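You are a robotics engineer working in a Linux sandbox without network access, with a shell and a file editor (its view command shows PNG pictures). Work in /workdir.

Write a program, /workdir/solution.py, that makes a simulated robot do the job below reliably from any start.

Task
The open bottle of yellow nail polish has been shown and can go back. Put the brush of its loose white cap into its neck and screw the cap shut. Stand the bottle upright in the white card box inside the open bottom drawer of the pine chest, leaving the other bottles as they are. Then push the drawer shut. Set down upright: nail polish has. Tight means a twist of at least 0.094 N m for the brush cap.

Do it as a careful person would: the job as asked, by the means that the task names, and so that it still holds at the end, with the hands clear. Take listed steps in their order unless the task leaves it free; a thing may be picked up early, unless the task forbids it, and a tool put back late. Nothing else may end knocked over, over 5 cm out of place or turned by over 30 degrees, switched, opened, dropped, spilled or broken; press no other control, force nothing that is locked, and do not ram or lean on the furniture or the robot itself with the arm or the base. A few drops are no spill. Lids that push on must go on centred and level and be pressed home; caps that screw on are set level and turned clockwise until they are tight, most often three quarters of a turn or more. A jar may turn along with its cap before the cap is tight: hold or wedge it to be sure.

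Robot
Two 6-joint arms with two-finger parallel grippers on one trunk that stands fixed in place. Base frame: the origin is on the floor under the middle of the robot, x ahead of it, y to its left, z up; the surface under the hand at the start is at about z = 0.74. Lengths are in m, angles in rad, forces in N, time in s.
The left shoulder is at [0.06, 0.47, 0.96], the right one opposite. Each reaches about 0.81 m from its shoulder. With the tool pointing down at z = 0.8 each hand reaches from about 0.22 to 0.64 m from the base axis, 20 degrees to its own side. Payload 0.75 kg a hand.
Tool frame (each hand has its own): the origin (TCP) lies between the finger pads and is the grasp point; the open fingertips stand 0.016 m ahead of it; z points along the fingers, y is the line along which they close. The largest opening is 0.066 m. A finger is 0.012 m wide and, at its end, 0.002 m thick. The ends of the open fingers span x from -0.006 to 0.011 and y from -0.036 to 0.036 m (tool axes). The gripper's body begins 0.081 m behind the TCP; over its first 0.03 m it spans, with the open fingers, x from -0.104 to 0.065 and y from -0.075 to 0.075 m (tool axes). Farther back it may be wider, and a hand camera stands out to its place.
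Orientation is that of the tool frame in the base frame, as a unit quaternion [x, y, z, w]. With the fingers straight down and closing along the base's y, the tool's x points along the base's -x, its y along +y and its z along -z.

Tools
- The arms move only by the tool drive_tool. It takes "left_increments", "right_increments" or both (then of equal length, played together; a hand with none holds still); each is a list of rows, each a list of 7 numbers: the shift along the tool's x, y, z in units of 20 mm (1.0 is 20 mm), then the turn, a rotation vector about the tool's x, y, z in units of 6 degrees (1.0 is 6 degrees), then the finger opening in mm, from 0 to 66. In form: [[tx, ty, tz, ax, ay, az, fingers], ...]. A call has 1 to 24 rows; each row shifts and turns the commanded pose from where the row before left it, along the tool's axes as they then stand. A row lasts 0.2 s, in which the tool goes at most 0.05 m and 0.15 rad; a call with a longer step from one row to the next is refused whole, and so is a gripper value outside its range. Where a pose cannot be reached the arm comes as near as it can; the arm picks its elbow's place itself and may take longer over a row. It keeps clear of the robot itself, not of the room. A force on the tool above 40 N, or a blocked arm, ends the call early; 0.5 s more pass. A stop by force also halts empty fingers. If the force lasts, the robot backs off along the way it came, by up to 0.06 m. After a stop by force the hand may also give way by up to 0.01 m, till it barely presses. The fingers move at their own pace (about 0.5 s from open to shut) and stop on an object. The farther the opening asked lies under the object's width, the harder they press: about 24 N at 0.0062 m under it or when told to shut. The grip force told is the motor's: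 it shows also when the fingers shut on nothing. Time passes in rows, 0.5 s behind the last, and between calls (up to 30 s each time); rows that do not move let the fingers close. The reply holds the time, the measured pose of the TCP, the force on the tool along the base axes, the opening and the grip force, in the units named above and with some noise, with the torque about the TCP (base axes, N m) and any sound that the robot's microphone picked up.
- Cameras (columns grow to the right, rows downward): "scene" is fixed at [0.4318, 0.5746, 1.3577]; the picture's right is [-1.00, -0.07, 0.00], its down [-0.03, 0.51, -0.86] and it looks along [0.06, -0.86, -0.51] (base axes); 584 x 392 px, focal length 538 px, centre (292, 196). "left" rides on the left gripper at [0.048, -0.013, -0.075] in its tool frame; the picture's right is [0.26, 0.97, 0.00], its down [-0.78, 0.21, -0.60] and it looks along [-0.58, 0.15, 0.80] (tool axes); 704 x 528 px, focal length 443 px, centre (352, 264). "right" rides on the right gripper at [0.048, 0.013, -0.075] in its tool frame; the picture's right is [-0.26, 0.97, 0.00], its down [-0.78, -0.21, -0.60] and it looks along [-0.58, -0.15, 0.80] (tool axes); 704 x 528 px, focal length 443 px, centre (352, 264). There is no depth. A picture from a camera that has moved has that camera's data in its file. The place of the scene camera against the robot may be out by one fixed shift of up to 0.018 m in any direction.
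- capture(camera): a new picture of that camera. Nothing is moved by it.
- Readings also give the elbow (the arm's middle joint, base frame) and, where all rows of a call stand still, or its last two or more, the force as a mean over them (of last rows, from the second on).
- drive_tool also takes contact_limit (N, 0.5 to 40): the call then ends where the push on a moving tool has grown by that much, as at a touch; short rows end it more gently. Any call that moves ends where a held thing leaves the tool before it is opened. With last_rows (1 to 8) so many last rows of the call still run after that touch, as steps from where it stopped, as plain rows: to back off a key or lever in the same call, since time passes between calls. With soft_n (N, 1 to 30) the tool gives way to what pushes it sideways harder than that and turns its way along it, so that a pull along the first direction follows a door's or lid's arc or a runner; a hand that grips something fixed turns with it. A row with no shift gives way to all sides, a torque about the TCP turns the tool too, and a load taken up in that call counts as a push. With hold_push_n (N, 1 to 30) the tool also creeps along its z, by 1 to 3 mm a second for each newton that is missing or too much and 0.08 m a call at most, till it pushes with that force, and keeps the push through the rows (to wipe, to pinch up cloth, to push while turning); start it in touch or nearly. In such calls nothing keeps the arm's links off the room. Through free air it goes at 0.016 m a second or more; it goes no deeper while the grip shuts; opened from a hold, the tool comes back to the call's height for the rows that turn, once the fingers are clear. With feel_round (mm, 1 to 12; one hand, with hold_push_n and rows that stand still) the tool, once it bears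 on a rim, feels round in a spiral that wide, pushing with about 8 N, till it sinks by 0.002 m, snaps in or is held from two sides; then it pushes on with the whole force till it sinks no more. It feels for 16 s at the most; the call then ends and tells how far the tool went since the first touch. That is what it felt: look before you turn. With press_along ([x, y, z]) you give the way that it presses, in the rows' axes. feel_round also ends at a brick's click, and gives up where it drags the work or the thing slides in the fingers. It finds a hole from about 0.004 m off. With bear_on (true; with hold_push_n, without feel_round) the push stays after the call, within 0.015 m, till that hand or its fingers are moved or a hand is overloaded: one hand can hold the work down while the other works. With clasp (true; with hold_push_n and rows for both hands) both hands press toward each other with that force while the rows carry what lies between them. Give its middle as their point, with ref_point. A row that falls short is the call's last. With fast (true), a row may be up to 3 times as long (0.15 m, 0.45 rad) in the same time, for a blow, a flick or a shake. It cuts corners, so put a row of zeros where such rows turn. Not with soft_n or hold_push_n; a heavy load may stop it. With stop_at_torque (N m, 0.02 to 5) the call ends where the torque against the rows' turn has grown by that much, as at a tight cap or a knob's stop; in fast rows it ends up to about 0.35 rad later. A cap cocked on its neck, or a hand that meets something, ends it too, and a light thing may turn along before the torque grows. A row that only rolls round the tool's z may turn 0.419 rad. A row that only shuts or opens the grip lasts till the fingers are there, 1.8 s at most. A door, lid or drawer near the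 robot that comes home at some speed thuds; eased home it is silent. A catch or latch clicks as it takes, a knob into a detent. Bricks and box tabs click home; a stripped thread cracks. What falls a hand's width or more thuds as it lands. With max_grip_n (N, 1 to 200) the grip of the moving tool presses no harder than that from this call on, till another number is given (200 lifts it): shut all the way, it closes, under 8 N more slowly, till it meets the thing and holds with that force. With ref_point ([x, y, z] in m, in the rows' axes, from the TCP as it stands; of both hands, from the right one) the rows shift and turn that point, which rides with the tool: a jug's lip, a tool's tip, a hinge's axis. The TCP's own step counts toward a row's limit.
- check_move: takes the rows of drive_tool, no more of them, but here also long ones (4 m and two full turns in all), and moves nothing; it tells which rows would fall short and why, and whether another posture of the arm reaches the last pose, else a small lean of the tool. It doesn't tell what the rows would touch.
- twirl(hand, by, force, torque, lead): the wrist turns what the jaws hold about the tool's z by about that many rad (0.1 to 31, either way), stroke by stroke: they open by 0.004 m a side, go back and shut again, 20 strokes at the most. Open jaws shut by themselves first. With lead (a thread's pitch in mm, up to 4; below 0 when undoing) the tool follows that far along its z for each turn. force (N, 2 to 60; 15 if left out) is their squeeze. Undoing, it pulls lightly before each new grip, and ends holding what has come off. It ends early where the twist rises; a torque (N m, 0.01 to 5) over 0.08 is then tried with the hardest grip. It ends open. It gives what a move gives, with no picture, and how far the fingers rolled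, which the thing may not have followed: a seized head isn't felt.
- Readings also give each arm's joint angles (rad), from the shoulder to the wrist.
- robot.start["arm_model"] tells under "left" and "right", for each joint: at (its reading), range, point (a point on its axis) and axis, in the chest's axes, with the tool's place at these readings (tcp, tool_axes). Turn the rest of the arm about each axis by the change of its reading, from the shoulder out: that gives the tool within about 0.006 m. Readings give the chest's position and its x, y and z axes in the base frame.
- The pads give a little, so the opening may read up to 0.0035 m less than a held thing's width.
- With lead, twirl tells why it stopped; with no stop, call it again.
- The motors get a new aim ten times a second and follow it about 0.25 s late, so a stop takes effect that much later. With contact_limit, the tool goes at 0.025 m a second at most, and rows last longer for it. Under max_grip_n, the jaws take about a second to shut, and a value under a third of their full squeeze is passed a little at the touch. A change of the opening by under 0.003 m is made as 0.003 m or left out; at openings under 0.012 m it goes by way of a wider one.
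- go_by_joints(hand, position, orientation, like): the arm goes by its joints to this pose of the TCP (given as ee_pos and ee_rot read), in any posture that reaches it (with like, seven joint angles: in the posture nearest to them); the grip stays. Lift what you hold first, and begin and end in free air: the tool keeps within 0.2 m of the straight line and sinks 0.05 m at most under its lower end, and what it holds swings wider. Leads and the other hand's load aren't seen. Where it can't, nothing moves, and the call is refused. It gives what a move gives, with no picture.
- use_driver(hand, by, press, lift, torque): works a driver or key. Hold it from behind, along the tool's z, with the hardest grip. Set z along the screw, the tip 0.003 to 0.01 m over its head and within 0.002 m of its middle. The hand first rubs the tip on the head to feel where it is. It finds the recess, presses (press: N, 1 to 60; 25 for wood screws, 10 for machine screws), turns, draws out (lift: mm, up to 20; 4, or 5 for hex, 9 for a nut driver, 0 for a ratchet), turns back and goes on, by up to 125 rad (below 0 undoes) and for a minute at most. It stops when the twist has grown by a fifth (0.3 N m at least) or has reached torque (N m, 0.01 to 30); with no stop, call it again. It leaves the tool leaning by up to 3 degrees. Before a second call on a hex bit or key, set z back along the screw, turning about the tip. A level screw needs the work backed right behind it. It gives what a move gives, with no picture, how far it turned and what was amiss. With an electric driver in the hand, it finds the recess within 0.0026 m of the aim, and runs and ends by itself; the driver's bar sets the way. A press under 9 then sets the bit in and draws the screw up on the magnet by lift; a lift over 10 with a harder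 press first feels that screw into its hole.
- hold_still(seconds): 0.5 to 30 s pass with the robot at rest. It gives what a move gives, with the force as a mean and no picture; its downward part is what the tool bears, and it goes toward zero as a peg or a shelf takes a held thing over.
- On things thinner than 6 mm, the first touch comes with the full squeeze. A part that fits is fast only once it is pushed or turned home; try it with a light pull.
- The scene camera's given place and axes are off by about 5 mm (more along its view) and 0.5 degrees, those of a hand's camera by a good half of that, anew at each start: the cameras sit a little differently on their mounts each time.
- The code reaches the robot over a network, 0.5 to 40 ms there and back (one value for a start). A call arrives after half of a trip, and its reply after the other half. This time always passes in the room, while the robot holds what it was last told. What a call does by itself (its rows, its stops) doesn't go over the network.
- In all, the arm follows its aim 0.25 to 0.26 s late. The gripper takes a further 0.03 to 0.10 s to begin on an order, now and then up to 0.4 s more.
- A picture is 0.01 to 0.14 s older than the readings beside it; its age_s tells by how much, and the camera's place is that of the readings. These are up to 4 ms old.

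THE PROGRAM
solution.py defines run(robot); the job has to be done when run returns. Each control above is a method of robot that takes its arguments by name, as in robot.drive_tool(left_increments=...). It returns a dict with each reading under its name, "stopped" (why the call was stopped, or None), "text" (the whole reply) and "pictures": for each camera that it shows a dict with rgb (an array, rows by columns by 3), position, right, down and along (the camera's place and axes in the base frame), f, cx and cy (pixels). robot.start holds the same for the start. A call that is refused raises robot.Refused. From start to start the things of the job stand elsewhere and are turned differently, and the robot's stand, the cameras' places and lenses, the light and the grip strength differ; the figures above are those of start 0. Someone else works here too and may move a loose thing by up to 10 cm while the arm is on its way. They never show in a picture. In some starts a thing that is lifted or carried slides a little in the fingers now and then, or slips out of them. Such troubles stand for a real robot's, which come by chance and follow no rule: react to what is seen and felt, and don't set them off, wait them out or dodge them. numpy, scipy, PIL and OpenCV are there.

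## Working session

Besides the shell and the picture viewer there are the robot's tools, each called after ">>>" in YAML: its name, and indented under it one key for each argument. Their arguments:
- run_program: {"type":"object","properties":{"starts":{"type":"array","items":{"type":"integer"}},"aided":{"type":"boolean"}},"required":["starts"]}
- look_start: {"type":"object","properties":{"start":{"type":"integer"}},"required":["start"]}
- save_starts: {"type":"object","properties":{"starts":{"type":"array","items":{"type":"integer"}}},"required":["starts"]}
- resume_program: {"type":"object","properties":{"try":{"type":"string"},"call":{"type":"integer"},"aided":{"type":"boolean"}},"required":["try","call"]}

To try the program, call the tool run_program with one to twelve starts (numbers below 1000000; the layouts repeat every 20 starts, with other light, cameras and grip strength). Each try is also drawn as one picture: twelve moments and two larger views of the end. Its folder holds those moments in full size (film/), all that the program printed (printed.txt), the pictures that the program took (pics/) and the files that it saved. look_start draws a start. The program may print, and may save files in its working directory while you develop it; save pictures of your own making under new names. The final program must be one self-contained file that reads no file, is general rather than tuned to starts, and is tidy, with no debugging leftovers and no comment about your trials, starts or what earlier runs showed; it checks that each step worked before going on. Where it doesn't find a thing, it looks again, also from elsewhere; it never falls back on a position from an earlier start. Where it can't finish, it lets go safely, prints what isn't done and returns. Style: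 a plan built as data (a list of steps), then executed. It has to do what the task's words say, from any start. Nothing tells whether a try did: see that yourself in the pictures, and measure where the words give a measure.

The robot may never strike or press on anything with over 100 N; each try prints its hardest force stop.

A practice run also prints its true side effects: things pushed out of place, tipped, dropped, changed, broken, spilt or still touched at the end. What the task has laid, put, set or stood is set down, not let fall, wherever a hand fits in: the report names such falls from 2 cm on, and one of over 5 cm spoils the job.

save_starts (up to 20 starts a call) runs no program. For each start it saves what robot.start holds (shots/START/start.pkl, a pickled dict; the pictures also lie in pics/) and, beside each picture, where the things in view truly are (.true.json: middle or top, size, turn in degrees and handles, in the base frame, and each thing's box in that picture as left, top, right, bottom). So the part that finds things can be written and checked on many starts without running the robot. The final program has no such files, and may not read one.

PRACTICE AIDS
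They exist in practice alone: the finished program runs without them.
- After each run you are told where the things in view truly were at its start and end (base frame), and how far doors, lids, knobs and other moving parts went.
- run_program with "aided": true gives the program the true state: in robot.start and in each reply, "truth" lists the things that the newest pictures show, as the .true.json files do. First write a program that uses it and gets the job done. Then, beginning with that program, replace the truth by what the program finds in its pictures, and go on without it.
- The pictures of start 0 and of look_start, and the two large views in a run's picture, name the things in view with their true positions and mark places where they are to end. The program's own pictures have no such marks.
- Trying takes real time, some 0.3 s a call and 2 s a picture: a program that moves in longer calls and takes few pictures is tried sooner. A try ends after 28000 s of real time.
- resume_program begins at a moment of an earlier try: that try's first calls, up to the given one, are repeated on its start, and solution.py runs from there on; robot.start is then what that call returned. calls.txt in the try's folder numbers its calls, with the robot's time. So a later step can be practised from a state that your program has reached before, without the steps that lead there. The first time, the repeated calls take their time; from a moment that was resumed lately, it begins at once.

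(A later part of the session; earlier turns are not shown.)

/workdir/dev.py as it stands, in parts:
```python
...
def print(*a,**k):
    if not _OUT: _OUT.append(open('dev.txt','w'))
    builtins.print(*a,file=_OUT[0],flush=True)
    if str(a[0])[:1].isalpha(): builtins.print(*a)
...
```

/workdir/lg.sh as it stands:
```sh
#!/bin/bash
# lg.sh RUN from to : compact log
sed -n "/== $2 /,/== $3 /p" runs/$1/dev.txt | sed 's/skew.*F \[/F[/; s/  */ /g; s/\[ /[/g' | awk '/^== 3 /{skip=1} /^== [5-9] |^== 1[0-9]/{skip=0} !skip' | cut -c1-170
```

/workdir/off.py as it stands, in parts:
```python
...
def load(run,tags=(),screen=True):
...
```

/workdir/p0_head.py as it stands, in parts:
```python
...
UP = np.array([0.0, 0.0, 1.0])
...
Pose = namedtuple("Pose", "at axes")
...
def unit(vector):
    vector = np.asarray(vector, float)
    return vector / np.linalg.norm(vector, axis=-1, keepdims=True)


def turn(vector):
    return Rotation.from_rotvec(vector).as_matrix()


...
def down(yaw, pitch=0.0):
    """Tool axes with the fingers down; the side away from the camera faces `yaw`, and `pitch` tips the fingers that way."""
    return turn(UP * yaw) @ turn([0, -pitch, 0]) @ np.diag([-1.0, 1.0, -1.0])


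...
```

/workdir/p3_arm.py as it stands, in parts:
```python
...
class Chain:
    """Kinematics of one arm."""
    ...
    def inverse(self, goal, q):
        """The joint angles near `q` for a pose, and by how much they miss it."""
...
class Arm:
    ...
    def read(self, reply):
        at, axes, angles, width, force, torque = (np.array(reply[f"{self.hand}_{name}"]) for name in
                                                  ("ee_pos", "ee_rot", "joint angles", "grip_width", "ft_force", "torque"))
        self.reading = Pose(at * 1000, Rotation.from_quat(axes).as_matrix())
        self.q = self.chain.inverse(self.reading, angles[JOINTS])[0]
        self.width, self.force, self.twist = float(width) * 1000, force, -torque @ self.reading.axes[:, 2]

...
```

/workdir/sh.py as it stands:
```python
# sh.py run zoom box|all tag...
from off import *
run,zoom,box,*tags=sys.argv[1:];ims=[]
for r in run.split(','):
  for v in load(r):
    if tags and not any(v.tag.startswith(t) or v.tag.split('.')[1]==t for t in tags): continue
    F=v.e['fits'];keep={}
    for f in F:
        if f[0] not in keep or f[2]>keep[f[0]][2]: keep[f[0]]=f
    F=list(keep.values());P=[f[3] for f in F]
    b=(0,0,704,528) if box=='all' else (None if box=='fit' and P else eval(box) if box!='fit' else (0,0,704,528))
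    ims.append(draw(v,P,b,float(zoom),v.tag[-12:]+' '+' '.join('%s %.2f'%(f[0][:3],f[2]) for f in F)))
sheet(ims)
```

```bash
cd /workdir && ./lg.sh 024_start105 11 12 | head -14; python - <<'EOF'
import pickle
from off import *
exec(open('p3_arm.py').read())
S=pickle.load(open('shots/0/start.pkl','rb'));c=Chain(S,'left');print(c.low,c.high)
rng=np.random.default_rng(0)
for at in ([300,0,910],[300,0,940],[300,-40,910],[280,-60,910]):
  for deg in (-90,-75,-60,-45):
    a=np.radians(deg);d=np.array([np.cos(a),np.sin(a),0]);ax=down(a+np.pi,-np.pi/2);M=[]
    for dist,up in ((140,60),(100,25),(0,0)):
        p=np.array(at)-d*dist+UP*up;q,m=c.inverse(Pose(p,ax),np.array((0.8,0.5,2.1,-0.5,-1.2,-2.8)));ok=0
        for k in range(40):
            q2,m2=c.inverse(Pose(p+rng.normal(0,12,3),turn(unit(rng.normal(size=3))*.22)@ax),q);ok+=m2<.3
        M.append(f'{q} {ok}')
    print(at,deg,*M)
EOF
```

```text
== 11 hold the bottle with the left hand: call 266 t 360.7
 settle 1 [1. -1.8 4.5] -> [-0.3 -0.5 -0.2] [-4 5 -32 3 -13 10 -6 8 -7 4 -3 5]
 look 57 call 272 l [299.5 105. 932.8] yaw 90 w 66.0 F[2.4 -1.4 0.4] Tz 0.06 G 0 | B[300 -3 915] y90.0 t0 C[300 -3 929] y173.0 t0
 bottle 0.71 [354.2 14.9 879.3] rel [-54.3 -55.2 89.3] lean 13.5 yaw -89
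Could not hold the bottle with the left hand: the left hand does not reach [300. 66. 938.]
== 10 lift the bottle: call 273 t 373.0
 settle 0 [0.1 0.5 0.7] -> [0.1 0.5 0.7] [-4 4 -32 6 -10 10 -6 6 -7 4 -7 5]
 look 58 call 281 r [300.1 -0.9 950.6] yaw 155 w 16.8 F[2.2 3.7 4.1] Tz -0.01 G 21 | B[299 -3 915] y119.0 t1 C[299 -3 929] y-159.0 t1
 cap 0.88 [300. -0.6 959.1] rel [-0.2 -0.2 -8.5] lean 0.2 yaw -63
 bottle 0.80 [300. -1.3 890.8] rel [-0.4 0.4 59.8] lean 0.2 yaw -62
 settle 2 [1.4 0.6 9.6] -> [-1. -0.8 2.6] [-3 4 -32 6 -18 10 -6 6 -7 9 -7 7]
 look 59 call 286 r [300.8 0.1 948. ] yaw 126 w 16.8 F[4.7 11.1 5.3] Tz -0.00 G 22 | B[300 -2 912] y91.0 t1 C[300 -2 927] y173.0 t1
 cap 0.87 [300.8 0.5 956.3] rel [-0.3 -0.2 -8.4] lean 0.7 yaw -92
 bottle 0.79 [300.1 -0.7 888.9] rel [-0.1 0.5 59.1] lean 0.8 yaw -90
[-3.05 -1.82  0.03 -3.05 -1.83 -3.05] [3.05 1.22 3.11 3.05 2.2  3.05]
[300, 0, 910] -90 [ 0.5   0.25  2.4  -1.12 -1.35 -2.71] 40 [ 0.62  0.41  2.32 -0.99 -1.34 -2.8 ] 34 [ 0.85  0.6   2.05 -0.79 -1.21 -2.8 ] 40
[300, 0, 910] -75 [ 0.75  0.13  2.64 -0.59 -1.26 -2.94] 23 [ 0.84  0.34  2.51 -0.49 -1.31 -3.01] 23 [ 0.97  0.56  2.15 -0.37 -1.17 -2.99] 32
[300, 0, 910] -60 [ 1.19  0.1   2.7   0.15 -1.23 -3.05] 16 [ 1.17  0.33  2.56  0.12 -1.32 -3.05] 15 [ 1.13  0.55  2.18  0.09 -1.16 -3.05] 8
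[300, 0, 910] -45 [ 1.57  0.17  2.56  0.83 -1.29 -3.05] 0 [ 1.46  0.36  2.45  0.7  -1.32 -3.05] 0 [ 1.28  0.57  2.12  0.54 -1.18 -3.05] 0
[300, 0, 940] -90 [ 0.5   0.15  2.39 -1.15 -1.3  -2.6 ] 40 [ 0.62  0.31  2.32 -1.01 -1.29 -2.72] 40 [ 0.85  0.51  2.06 -0.81 -1.15 -2.74] 39
[300, 0, 940] -75 [ 0.75 -0.    2.62 -0.62 -1.14 -2.85] 31 [ 0.84  0.22  2.51 -0.51 -1.21 -2.95] 27 [ 0.97  0.46  2.16 -0.38 -1.09 -2.96] 23
[300, 0, 940] -60 [ 1.19 -0.05  2.69  0.16 -1.07 -3.05] 10 [ 1.17  0.19  2.56  0.13 -1.19 -3.05] 10 [ 1.13  0.45  2.19  0.09 -1.07 -3.05] 10
[300, 0, 940] -45 [ 1.57  0.05  2.55  0.86 -1.2  -3.05] 0 [ 1.46  0.25  2.45  0.73 -1.23 -3.05] 0 [ 1.28  0.48  2.13  0.56 -1.11 -3.05] 0
[300, -40, 910] -90 [ 0.62  0.29  2.32 -1.02 -1.28 -2.7 ] 40 [ 0.72  0.45  2.22 -0.9  -1.27 -2.78] 40 [ 0.91  0.65  1.92 -0.74 -1.13 -2.77] 40
[300, -40, 910] -75 [ 0.88  0.19  2.53 -0.47 -1.19 -2.96] 27 [ 0.94  0.38  2.4  -0.4  -1.24 -3.01] 30 [ 1.04  0.61  2.01 -0.31 -1.08 -2.99] 27
[300, -40, 910] -60 [ 1.26  0.17  2.57  0.23 -1.18 -3.05] 7 [ 1.23  0.37  2.42  0.19 -1.23 -3.05] 8 [ 1.18  0.61  2.03  0.15 -1.07 -3.05] 9
[300, -40, 910] -45 [ 1.57  0.25  2.41  0.85 -1.24 -3.05] 0 [ 1.48  0.42  2.3   0.74 -1.25 -3.05] 0 [ 1.31  0.63  1.96  0.59 -1.1  -3.05] 0
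[280, -60, 910] -90 [ 0.71  0.29  2.34 -0.93 -1.24 -2.74] 40 [ 0.81  0.45  2.23 -0.82 -1.24 -2.81] 38 [ 0.98  0.66  1.9  -0.67 -1.09 -2.79] 40
[280, -60, 910] -75 [ 0.99  0.19  2.52 -0.35 -1.16 -3.  ] 26 [ 1.04  0.39  2.37 -0.29 -1.21 -3.04] 19 [ 1.11  0.63  1.98 -0.23 -1.05 -3.02] 25
[280, -60, 910] -60 [ 1.36  0.19  2.52  0.34 -1.16 -3.05] 4 [ 1.32  0.39  2.37  0.29 -1.21 -3.05] 7 [ 1.25  0.63  1.98  0.23 -1.05 -3.05] 7
[280, -60, 910] -45 [ 1.64  0.29  2.34  0.92 -1.24 -3.05] 0 [ 1.55  0.45  2.23  0.82 -1.24 -3.05] 0 [ 1.37  0.66  1.9   0.67 -1.09 -3.05] 0
```

```bash
cd /workdir && python - <<'EOF'
import pickle,re
from off import *
exec(open('p3_arm.py').read())
S=pickle.load(open('shots/0/start.pkl','rb'));c=Chain(S,'left')
rng=np.random.default_rng(0)
for at in ([300,0,910],[300,0,935]):
  for deg in (-95,-100,-105):
    a=np.radians(deg);d=np.array([np.cos(a),np.sin(a),0]);ax=down(a+np.pi,-np.pi/2);M=[]
    for dist,up in ((140,60),(100,25),(0,0)):
        p=np.array(at)-d*dist+UP*up;q,m=c.inverse(Pose(p,ax),np.array((0.8,0.5,2.1,-0.5,-1.2,-2.8)));ok=0
        for k in range(60):
            q2,m2=c.inverse(Pose(p+rng.normal(0,20,3),turn(unit(rng.normal(size=3))*.28)@ax),q);ok+=m2<.3
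        M.append(f'{q} {ok}')
    print(at,deg,*M)
for s in (2,103,115):
    P=np.array([[float(x) for x in re.findall(r'-?\d+\.?\d*',l)] for l in open(f'runs/024_start{s}/dev.txt') if l.startswith('  push')])
    print(s,len(P),'x',P[-14:,0].round(1),'\nF',-P[-14:,3].round(),'\nearlier',-P[8:-14:3,3].round().astype(int))
EOF
./lg.sh 024_start2 8 16 | grep -v '^ roll\|box 0' | cut -c1-150; grep -A40 '== 12' runs/024_start2/dev.txt | grep roll | awk '{printf "%s ",$5}'; for s in 103 115; do echo; awk '/^== 12/{p=1} /^== 13/{p=0} p&&/roll/{printf "%s ",$5}' runs/024_start$s/dev.txt; done
```

```text
[300, 0, 910] -95 [ 0.45  0.31  2.3  -1.25 -1.39 -2.64] 58 [ 0.57  0.45  2.23 -1.13 -1.36 -2.73] 54 [ 0.81  0.62  1.99 -0.92 -1.23 -2.73] 50
[300, 0, 910] -100 [ 0.43  0.36  2.19 -1.36 -1.43 -2.57] 60 [ 0.54  0.49  2.14 -1.25 -1.4  -2.66] 60 [ 0.78  0.64  1.94 -1.04 -1.26 -2.67] 59
[300, 0, 910] -105 [ 0.41  0.42  2.08 -1.45 -1.48 -2.5 ] 60 [ 0.52  0.53  2.04 -1.35 -1.44 -2.59] 60 [ 0.76  0.67  1.87 -1.15 -1.3  -2.6 ] 60
[300, 0, 935] -95 [ 0.45  0.23  2.29 -1.27 -1.36 -2.55] 60 [ 0.57  0.37  2.24 -1.14 -1.33 -2.66] 57 [ 0.81  0.55  2.   -0.94 -1.2  -2.68] 60
[300, 0, 935] -100 [ 0.43  0.29  2.19 -1.37 -1.42 -2.49] 60 [ 0.54  0.41  2.14 -1.26 -1.37 -2.59] 59 [ 0.78  0.58  1.95 -1.05 -1.23 -2.61] 59
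[300, 0, 935] -105 [ 0.41  0.35  2.07 -1.46 -1.47 -2.43] 60 [ 0.52  0.46  2.04 -1.36 -1.42 -2.52] 60 [ 0.76  0.6   1.88 -1.16 -1.28 -2.55] 60
2 74 x [604.  608.3 612.7 616.2 620.2 624.6 628.8 632.4 636.9 640.5 644.4 648.  653.1 655.9] 
F [24. 24. 25. 24. 25. 26. 25. 25. 26. 25. 26. 26. 26. 33.] 
earlier [ 6 18 18 19 19 21 21 21 21 21 20 22 21 24 22 23 24 24]
103 77 x [616.8 620.4 625.2 629.2 633.  637.7 641.1 645.8 649.2 653.1 657.3 662.  665.5 667.6] 
F [24. 24. 24. 23. 23. 24. 25. 24. 25. 25. 24. 24. 25.  7.] 
earlier [ 8  7 19 19 19 20 20 20 21 20 20 22 22 22 23 23 23 23 24]
115 78 x [668.4 671.6 676.1 680.5 684.2 688.9 692.5 697.1 701.1 704.  708.7 712.7 717.  720.1] 
F [27. 28. 28. 26. 27. 28. 28. 29. 28. 29. 29. 30. 30. 35.] 
earlier [10  9 18 22 22 22 23 23 24 24 24 24 24 25 25 26 26 25 27]
== 8 make room around the bottle: call 92 t 123.8
 look 22 call 97 l [277.5 88.5 865.7] yaw -56 w 51.7 F[-2.4 6.9 -3.4] Tz -0.04 G 0 | B[276 89 765] y33.0 t0 C[276 89 781] y112.0 t0
 cap 0.94 [277.1 87.3 809.6] rel [-0.8 -1.3 56.1] lean 0.7 yaw -0
 bottle 0.87 [278.4 87.4 738.9] rel [-1.5 -0.5 126.8] lean 1.8 yaw 125
 settle 0 [-0.1 -0.4 0.1] -> [-0.1 -0.4 0.1] [-4 2 -41 -3 -15 3 -5 8 -6 2 -8 8]
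 look 23 call 100 l [274.8 85.8 823.9] yaw -55 w 51.7 F[0.4 0.6 -1.5] Tz -0.02 G 0 | B[276 89 765] y33.0 t0 C[276 89 781] y112.0 t0
 cap 0.94 [276.4 87.3 809.3] rel [0.3 2.2 14.6] lean 1.5 yaw -0
 bottle 0.82 [275.2 86.3 739.6] rel [-0. 0.9 84.3] lean 0.7 yaw -146
 settle 1 [1.1 -1.1 0.4] -> [0.8 -0.3 0.4] [-5 2 -41 -2 -15 1 -6 8 -6 2 -8 8]
 settle 0 [0.9 -1.1 2.3] -> [0.9 -1.1 2.3] [-5 2 -43 -2 -15 1 -6 8 -6 1 -8 8]
 settle 1 [0. -1.4 2.1] -> [-1.6 2.4 -1.3] [-5 2 -43 -3 -13 1 -6 8 -7 2 -8 7]
 look 24 call 112 l [249.8 38.5 822.2] yaw -56 w 52.1 F[0.5 -2.8 -2.2] Tz 0.07 G 0 | B[251 40 765] y33.0 t0 C[251 40 781] y112.0 t0
 cap 0.94 [252.2 37.5 808.8] rel [-2.2 1.5 13.4] lean 1.5 yaw -0
 bottle 0.79 [251. 36.5 739.3] rel [-2.5 0.2 82.9] lean 0.7 yaw -57
== 9 screw the cap down: call 114 t 167.1
 look 25 call 119 r [250. 36.7 863.2] yaw -130 w 45.2 F[-0.1 1.5 2.2] Tz 0.05 G 0 | B[251 40 765] y33.0 t0 C[251 40 781] y112.0 t0
 cap 0.96 [247.4 50.6 808.7] rel [9.2 -11. 54.5] lean 1.5 yaw 0
 bottle 0.91 [247.6 52.4 738.2] rel [11. -11.8 124.9] lean 1.6 yaw -56
 settle 0 [-0. -0.2 0.6] -> [-0. -0.2 0.6] [-4 1 -35 -2 -17 7 -4 4 -6 8 -5 3]
 look 26 call 122 r [247.7 49.3 837.8] yaw -130 w 45.2 F[-3.1 -7.2 -1.2] Tz -0.03 G 0 | B[251 40 765] y33.0 t0 C[251 40 781] y112.0 t0
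 cap 0.90 [247.1 49.4 808.7] rel [-0.3 -0.5 29.1] lean 0.7 yaw 0
 settle 5 [-0.3 1.8 2.6] -> [-0.1 -0.1 -1.1] [-4 5 -35 -5 -9 1 -4 4 -8 3 -5 3]
 look 27 call 130 r [247.4 49.7 799.9] yaw -131 w 45.2 F[-3.7 -12. 0.6] Tz -0.00 G 0 | B[251 40 765] y33.0 t0 C[251 40 781] y112.0 t0
 cap 0.88 [247. 49.3 808.4] rel [-0.6 -0. -8.4] lean 0.5 yaw 0
 look 28 call 137 r [246.1 48.5 797.3] yaw -91 w 16.7 F[1.2 3.3 1.7] Tz 0.02 G 19 | B[250 38 765] y27.0 t0 C[250 38 779] y152.0 t0
 cap 0.86 [245.8 47.3 806. ] rel [-1.3 -0.3 -8.6] lean 0.3 yaw 40
 bottle 0.82 [246.5 47.6 738.8] rel [-0.3 0.6 58.5] lean 0.4 yaw 118
== 10 lift the bottle: call 137 t 206.8
 look 29 call 140 r [245. 45.1 802. ] yaw -91 w 16.7 F[0.9 2.1 -4.1] Tz -0.04 G 19 | B[249 34 770] y28.0 t1 C[249 34 784] y152.0 t1
 cap 0.86 [244.7 44. 810.7] rel [-1.3 -0.4 -8.7] lean 1.1 yaw 40
 bottle 0.79 [245. 42.9 742.8] rel [-0.5 0.5 59.3] lean 1.3 yaw 119
 settle 0 [-0.9 -0.1 0. ] -> [-0.9 -0.1 0. ] [-3 5 -50 -5 -11 1 -4 4 -8 3 -3 3]
 look 30 call 145 r [301.6 -0.4 951.6] yaw 151 w 16.7 F[-4.6 -10. -6.2] Tz -0.01 G 20 | B[303 -9 919] y-90.0 t1 C[304 -9 933] y34.0 t1
 cap 0.92 [300.8 0.3 960.6] rel [-1.1 -0.3 -9. ] lean 0.1 yaw -79
 bottle 0.83 [300. 0.6 889. ] rel [-1.5 0.3 62.6] lean 0.4 yaw -1
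== 11 hold the bottle with the left hand: call 145 t 225.0
 settle 0 [0.7 0. 0.2] -> [0.7 0. 0.2] [-5 2 -38 -3 -14 4 -6 10 -9 0 -6 6]
 look 31 call 150 l [299.3 106.6 931.9] yaw 90 w 66.1 F[-1.9 -0.1 -2.2] Tz -0.03 G 0 | B[304 -8 920] y-90.0 t1 C[304 -9 934] y34.0 t1
 bottle 0.89 [282.3 -13.4 888.9] rel [-42.8 16.6 120.1] lean 4.4 yaw -1
 settle 0 [0.7 -0.1 -1.4] -> [0.7 -0.1 -1.4] [-5 2 -38 -1 -14 4 -4 10 -9 0 -6 5]
 look 32 call 153 l [299.5 64.6 915.6] yaw 90 w 66.1 F[2.2 -2.1 -2.7] Tz 0.02 G 0 | B[304 -8 920] y-90.0 t1 C[304 -8 934] y34.0 t1
 bottle 0.67 [294.8 -7.9 884.9] rel [-30.9 4.4 72.4] lean 5.3 yaw -1
 settle 0 [-2.4 0.1 -0.3] -> [-2.4 0.1 -0.3] [-5 3 -38 -2 -12 4 -4 9 -9 1 -6 4]
 look 33 call 156 l [298.3 25.7 909. ] yaw 90 w 66.1 F[3. -1.8 -4.9] Tz 0.06 G 0 | B[304 -8 920] y-90.0 t1 C[304 -8 934] y34.0 t1
 bottle 0.81 [293.8 -13.3 889.9] rel [-19.1 4.6 39. ] lean 3.3 yaw 7
 settle 1 [1.1 -1.7 2. ] -> [0.2 -0.3 0.2] [-5 4 -38 -1 -16 4 -4 10 -9 1 -4 4]
== 12 tighten the cap: call 159 t 247.9
 look 34 call 168 r [302.7 0.4 955.6] yaw -165 w 44.1 F[0. 1.3 0. ] Tz -0.01 G 0 | B[306 -9 921] y-90.0 t1 C[306 -9 935] y34.0 t1
 cap 0.84 [302.6 0.3 963.1] rel [-0.1 -0.1 -7.5] lean 0.8 yaw -79
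 settle 3 [0. -0.1 -2.5] -> [0. 0.2 -1.2] [-3 4 -50 -4 -11 5 -4 4 -9 1 -3 3]
 look 35 call 173 r [302.8 0.2 954.6] yaw -164 w 44.1 F[-5.4 -10.8 -3.8] Tz 0.02 G 0 | B[306 -8 921] y-90.0 t0 C[306 -8 935] y34.0 t0
 cap 0.82 [302.8 0.7 962.7] rel [0.1 -0.5 -8.1] lean 0.9 yaw -79
== 13 take the bottle back: call 197 t 292.2
 look 36 call 200 r [303.5 1. 955.7] yaw 38 w 43.7 F[1.8 2.4 0.2] Tz 0.02 G 0 | B[306 -9 922] y-94.0 t0 C[306 -9 935] y-105.0 t0
 cap 0.95 [302.8 0.3 963.6] rel [0.9 -0.1 -7.9] lean 0.5 yaw -79
 settle 3 [-0.2 0.7 4.5] -> [-0.5 0. -1.1] [-3 4 -53 -4 -7 5 -4 4 -7 3 -2 3]
 look 37 call 206 r [303.5 0.4 954.9] yaw 180 w 43.7 F[-5.3 -10.2 -5.3] Tz -0.03 G 0 | B[306 -9 922] y-94.0 t0 C[306 -9 935] y-105.0 t0
 cap 0.85 [303.4 0.4 963.1] rel [-0.1 0.1 -8.2] lean 0.4 yaw -79
== 14 stand the bottle in the card box: call 208 t 308.5
 look 38 call 213 r [303.6 0.7 955. ] yaw 180 w 16.7 F[1.6 3.8 0. ] Tz 0.01 G 19 | B[306 -8 922] y-94.0 t1 C[306 -9 935] y-105.0 t1
 cap 0.89 [302.9 0.8 962.7] rel [-0.7 -0. -7.7] lean 0.3 yaw -79
 bottle 0.74 [303.2 0.8 895.4] rel [-0.3 -0.4 59.6] lean 0.3 yaw -4
 look 39 call 217 r [489.8 -128.7 1011. ] yaw 180 w 16.7 F[6.1 4.9 -0.7] Tz 0.02 G 19 | B[489 -136 976] y-93.0 t2 C[489 -136 990] y-105.0 t2
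 cap 0.90 [489.1 -128.5 1018.4] rel [-0.8 -0.1 -7.4] lean 0.7 yaw -79
 look 40 call 220 r [489.5 -133.3 946.8] yaw 180 w 16.7 F[20.2 15.4 3.6] Tz -0.01 G 19 | B[489 -139 913] y-94.0 t2 C[489 -139 926] y-105.0 t2
 cap 0.88 [488.8 -133.1 954.4] rel [-0.7 -0.1 -7.6] lean 0.3 yaw -79
 settle 0 [0.9 -1.2 1.8] -> [0.9 -1.2 1.8] [-3 4 -58 -15 -3 8 -4 4 -8 2 -7 3]
 look 41 call 223 r [487.3 -131. 904.4] yaw -180 w 16.7 F[5.2 4.4 -2.1] Tz -0.02 G 20 | B[487 -137 870] y-94.0 t2 C[487 -137 883] y-105.0 t2
 cap 0.85 [486.6 -130.9 912. ] rel [-0.7 -0.1 -7.6] lean 0.3 yaw -78
 settle 2 [-0.1 -0.8 -4. ] -> [0.2 -0.8 -1.4] [-4 4 -58 -12 -3 15 -4 4 -13 2 -7 3]
 look 42 call 228 r [488.1 -131.4 874.8] yaw -180 w 16.7 F[1.1 0.6 -2.2] Tz -0.02 G 19 | 
 cap 0.77 [487.3 -131.3 882.3] rel [-0.8 -0.1 -7.5] lean 0.3 yaw -78
== 15 see that the bottle stands in the box: call 230 t 345.9
 look 43 call 233 r [488. -132.2 921.9] yaw -180 w 29.6 F[-2.1 -1.6 -2.4] Tz -0.03 G 0 | 
 cap 0.92 [486.8 -134.4 869.1] rel [-1. 1.9 52.8] lean 2.2 yaw 0
== 16 push the drawer shut: call 234 t 353.8
-0.04 0.02 0.03 0.04 0.07 0.04 0.01 0.05 0.07 0.04 0.10 0.05 0.05 0.03 0.05 0.05 0.07 0.07 0.09 0.03 0.05 0.05 0.10 0.16 0.23 0.24 0.23 0.30 0.32 
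-0.06 0.02 -0.00 0.05 0.04 0.04 0.03 0.05 0.03 0.08 0.10 0.06 0.08 0.07 0.10 0.05 0.04 0.06 0.03 0.04 0.04 0.06 0.07 0.11 0.20 0.25 0.33 0.29 0.38 0.29 
-0.05 0.04 0.04 0.02 0.04 0.05 0.04 0.02 0.03 0.04 0.05 0.06 0.05 0.04 0.07 0.05 0.06 0.08 0.05 0.03 0.07 0.06 0.10 0.15 0.20 0.21 0.22 0.24 0.28 
```

```bash
cd /workdir && python sh.py 024_start2,024_start103,024_start115 2.2 fit hold_body; for s in 103 115; do ./lg.sh 024_start$s 11 12 | grep -v settle | cut -c1-130; done
```

```text
== 11 hold the bottle with the left hand: call 143 t 211.8
 look 30 call 148 l [300.1 105.5 929.4] yaw 90 w 66.0 F[3.3 -3.4 -2.4] Tz -0.01 G 0 | B[302 0 913] y-90.0 t1 C[302 0 927] y-161.0 
 bottle 0.90 [310.6 0.7 885.6] rel [-43. -11. 105.] lean 4.7 yaw 4
 look 31 call 151 l [300.6 80.1 909. ] yaw 90 w 66.0 F[-0.1 1.1 0.6] Tz 0.04 G 0 | B[302 0 913] y-90.0 t1 C[302 0 927] y-161.0 t1
 bottle 0.91 [302.4 3.8 879.7] rel [-28.8 -1.7 76.5] lean 2.8 yaw -4
 look 32 call 155 l [302.7 37.6 901.2] yaw 90 w 66.0 F[1. -0.7 3.2] Tz 0.07 G 0 | B[302 0 914] y-90.0 t1 C[302 0 928] y-161.0 t1
 bottle 0.86 [306.5 1.2 885.6] rel [-15.9 -3.9 36.3] lean 0.2 yaw -3
== 12 tighten the cap: call 159 t 237.2
== 11 hold the bottle with the left hand: call 256 t 352.2
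 look 54 call 262 l [299.5 106.5 934.5] yaw 90 w 66.0 F[2.9 -1.7 -1.5] Tz -0.01 G 0 | B[300 5 917] y179.0 t2 C[299 5 931] y-116.0 
 bottle 0.84 [279.9 1.2 897.4] rel [-38. 20.5 104.8] lean 6.8 yaw -6
 look 55 call 265 l [297.8 80.8 916.4] yaw 90 w 66.0 F[-1.2 1. 0.4] Tz -0.04 G 0 | B[300 5 917] y179.0 t2 C[299 5 931] y-116.0 t2
 bottle 0.80 [295.5 3.5 886.9] rel [-29. 2. 77.5] lean 0.8 yaw 10
 look 56 call 268 l [295.2 40.2 902.4] yaw 90 w 66.0 F[3.2 -2.5 -1.6] Tz -0.05 G 0 | B[300 5 917] y179.0 t2 C[299 5 931] y-116.0 t
 bottle 0.71 [288.9 3.7 891.4] rel [-10.8 6.5 36.5] lean 1.2 yaw 8
== 12 tighten the cap: call 272 t 378.1
```

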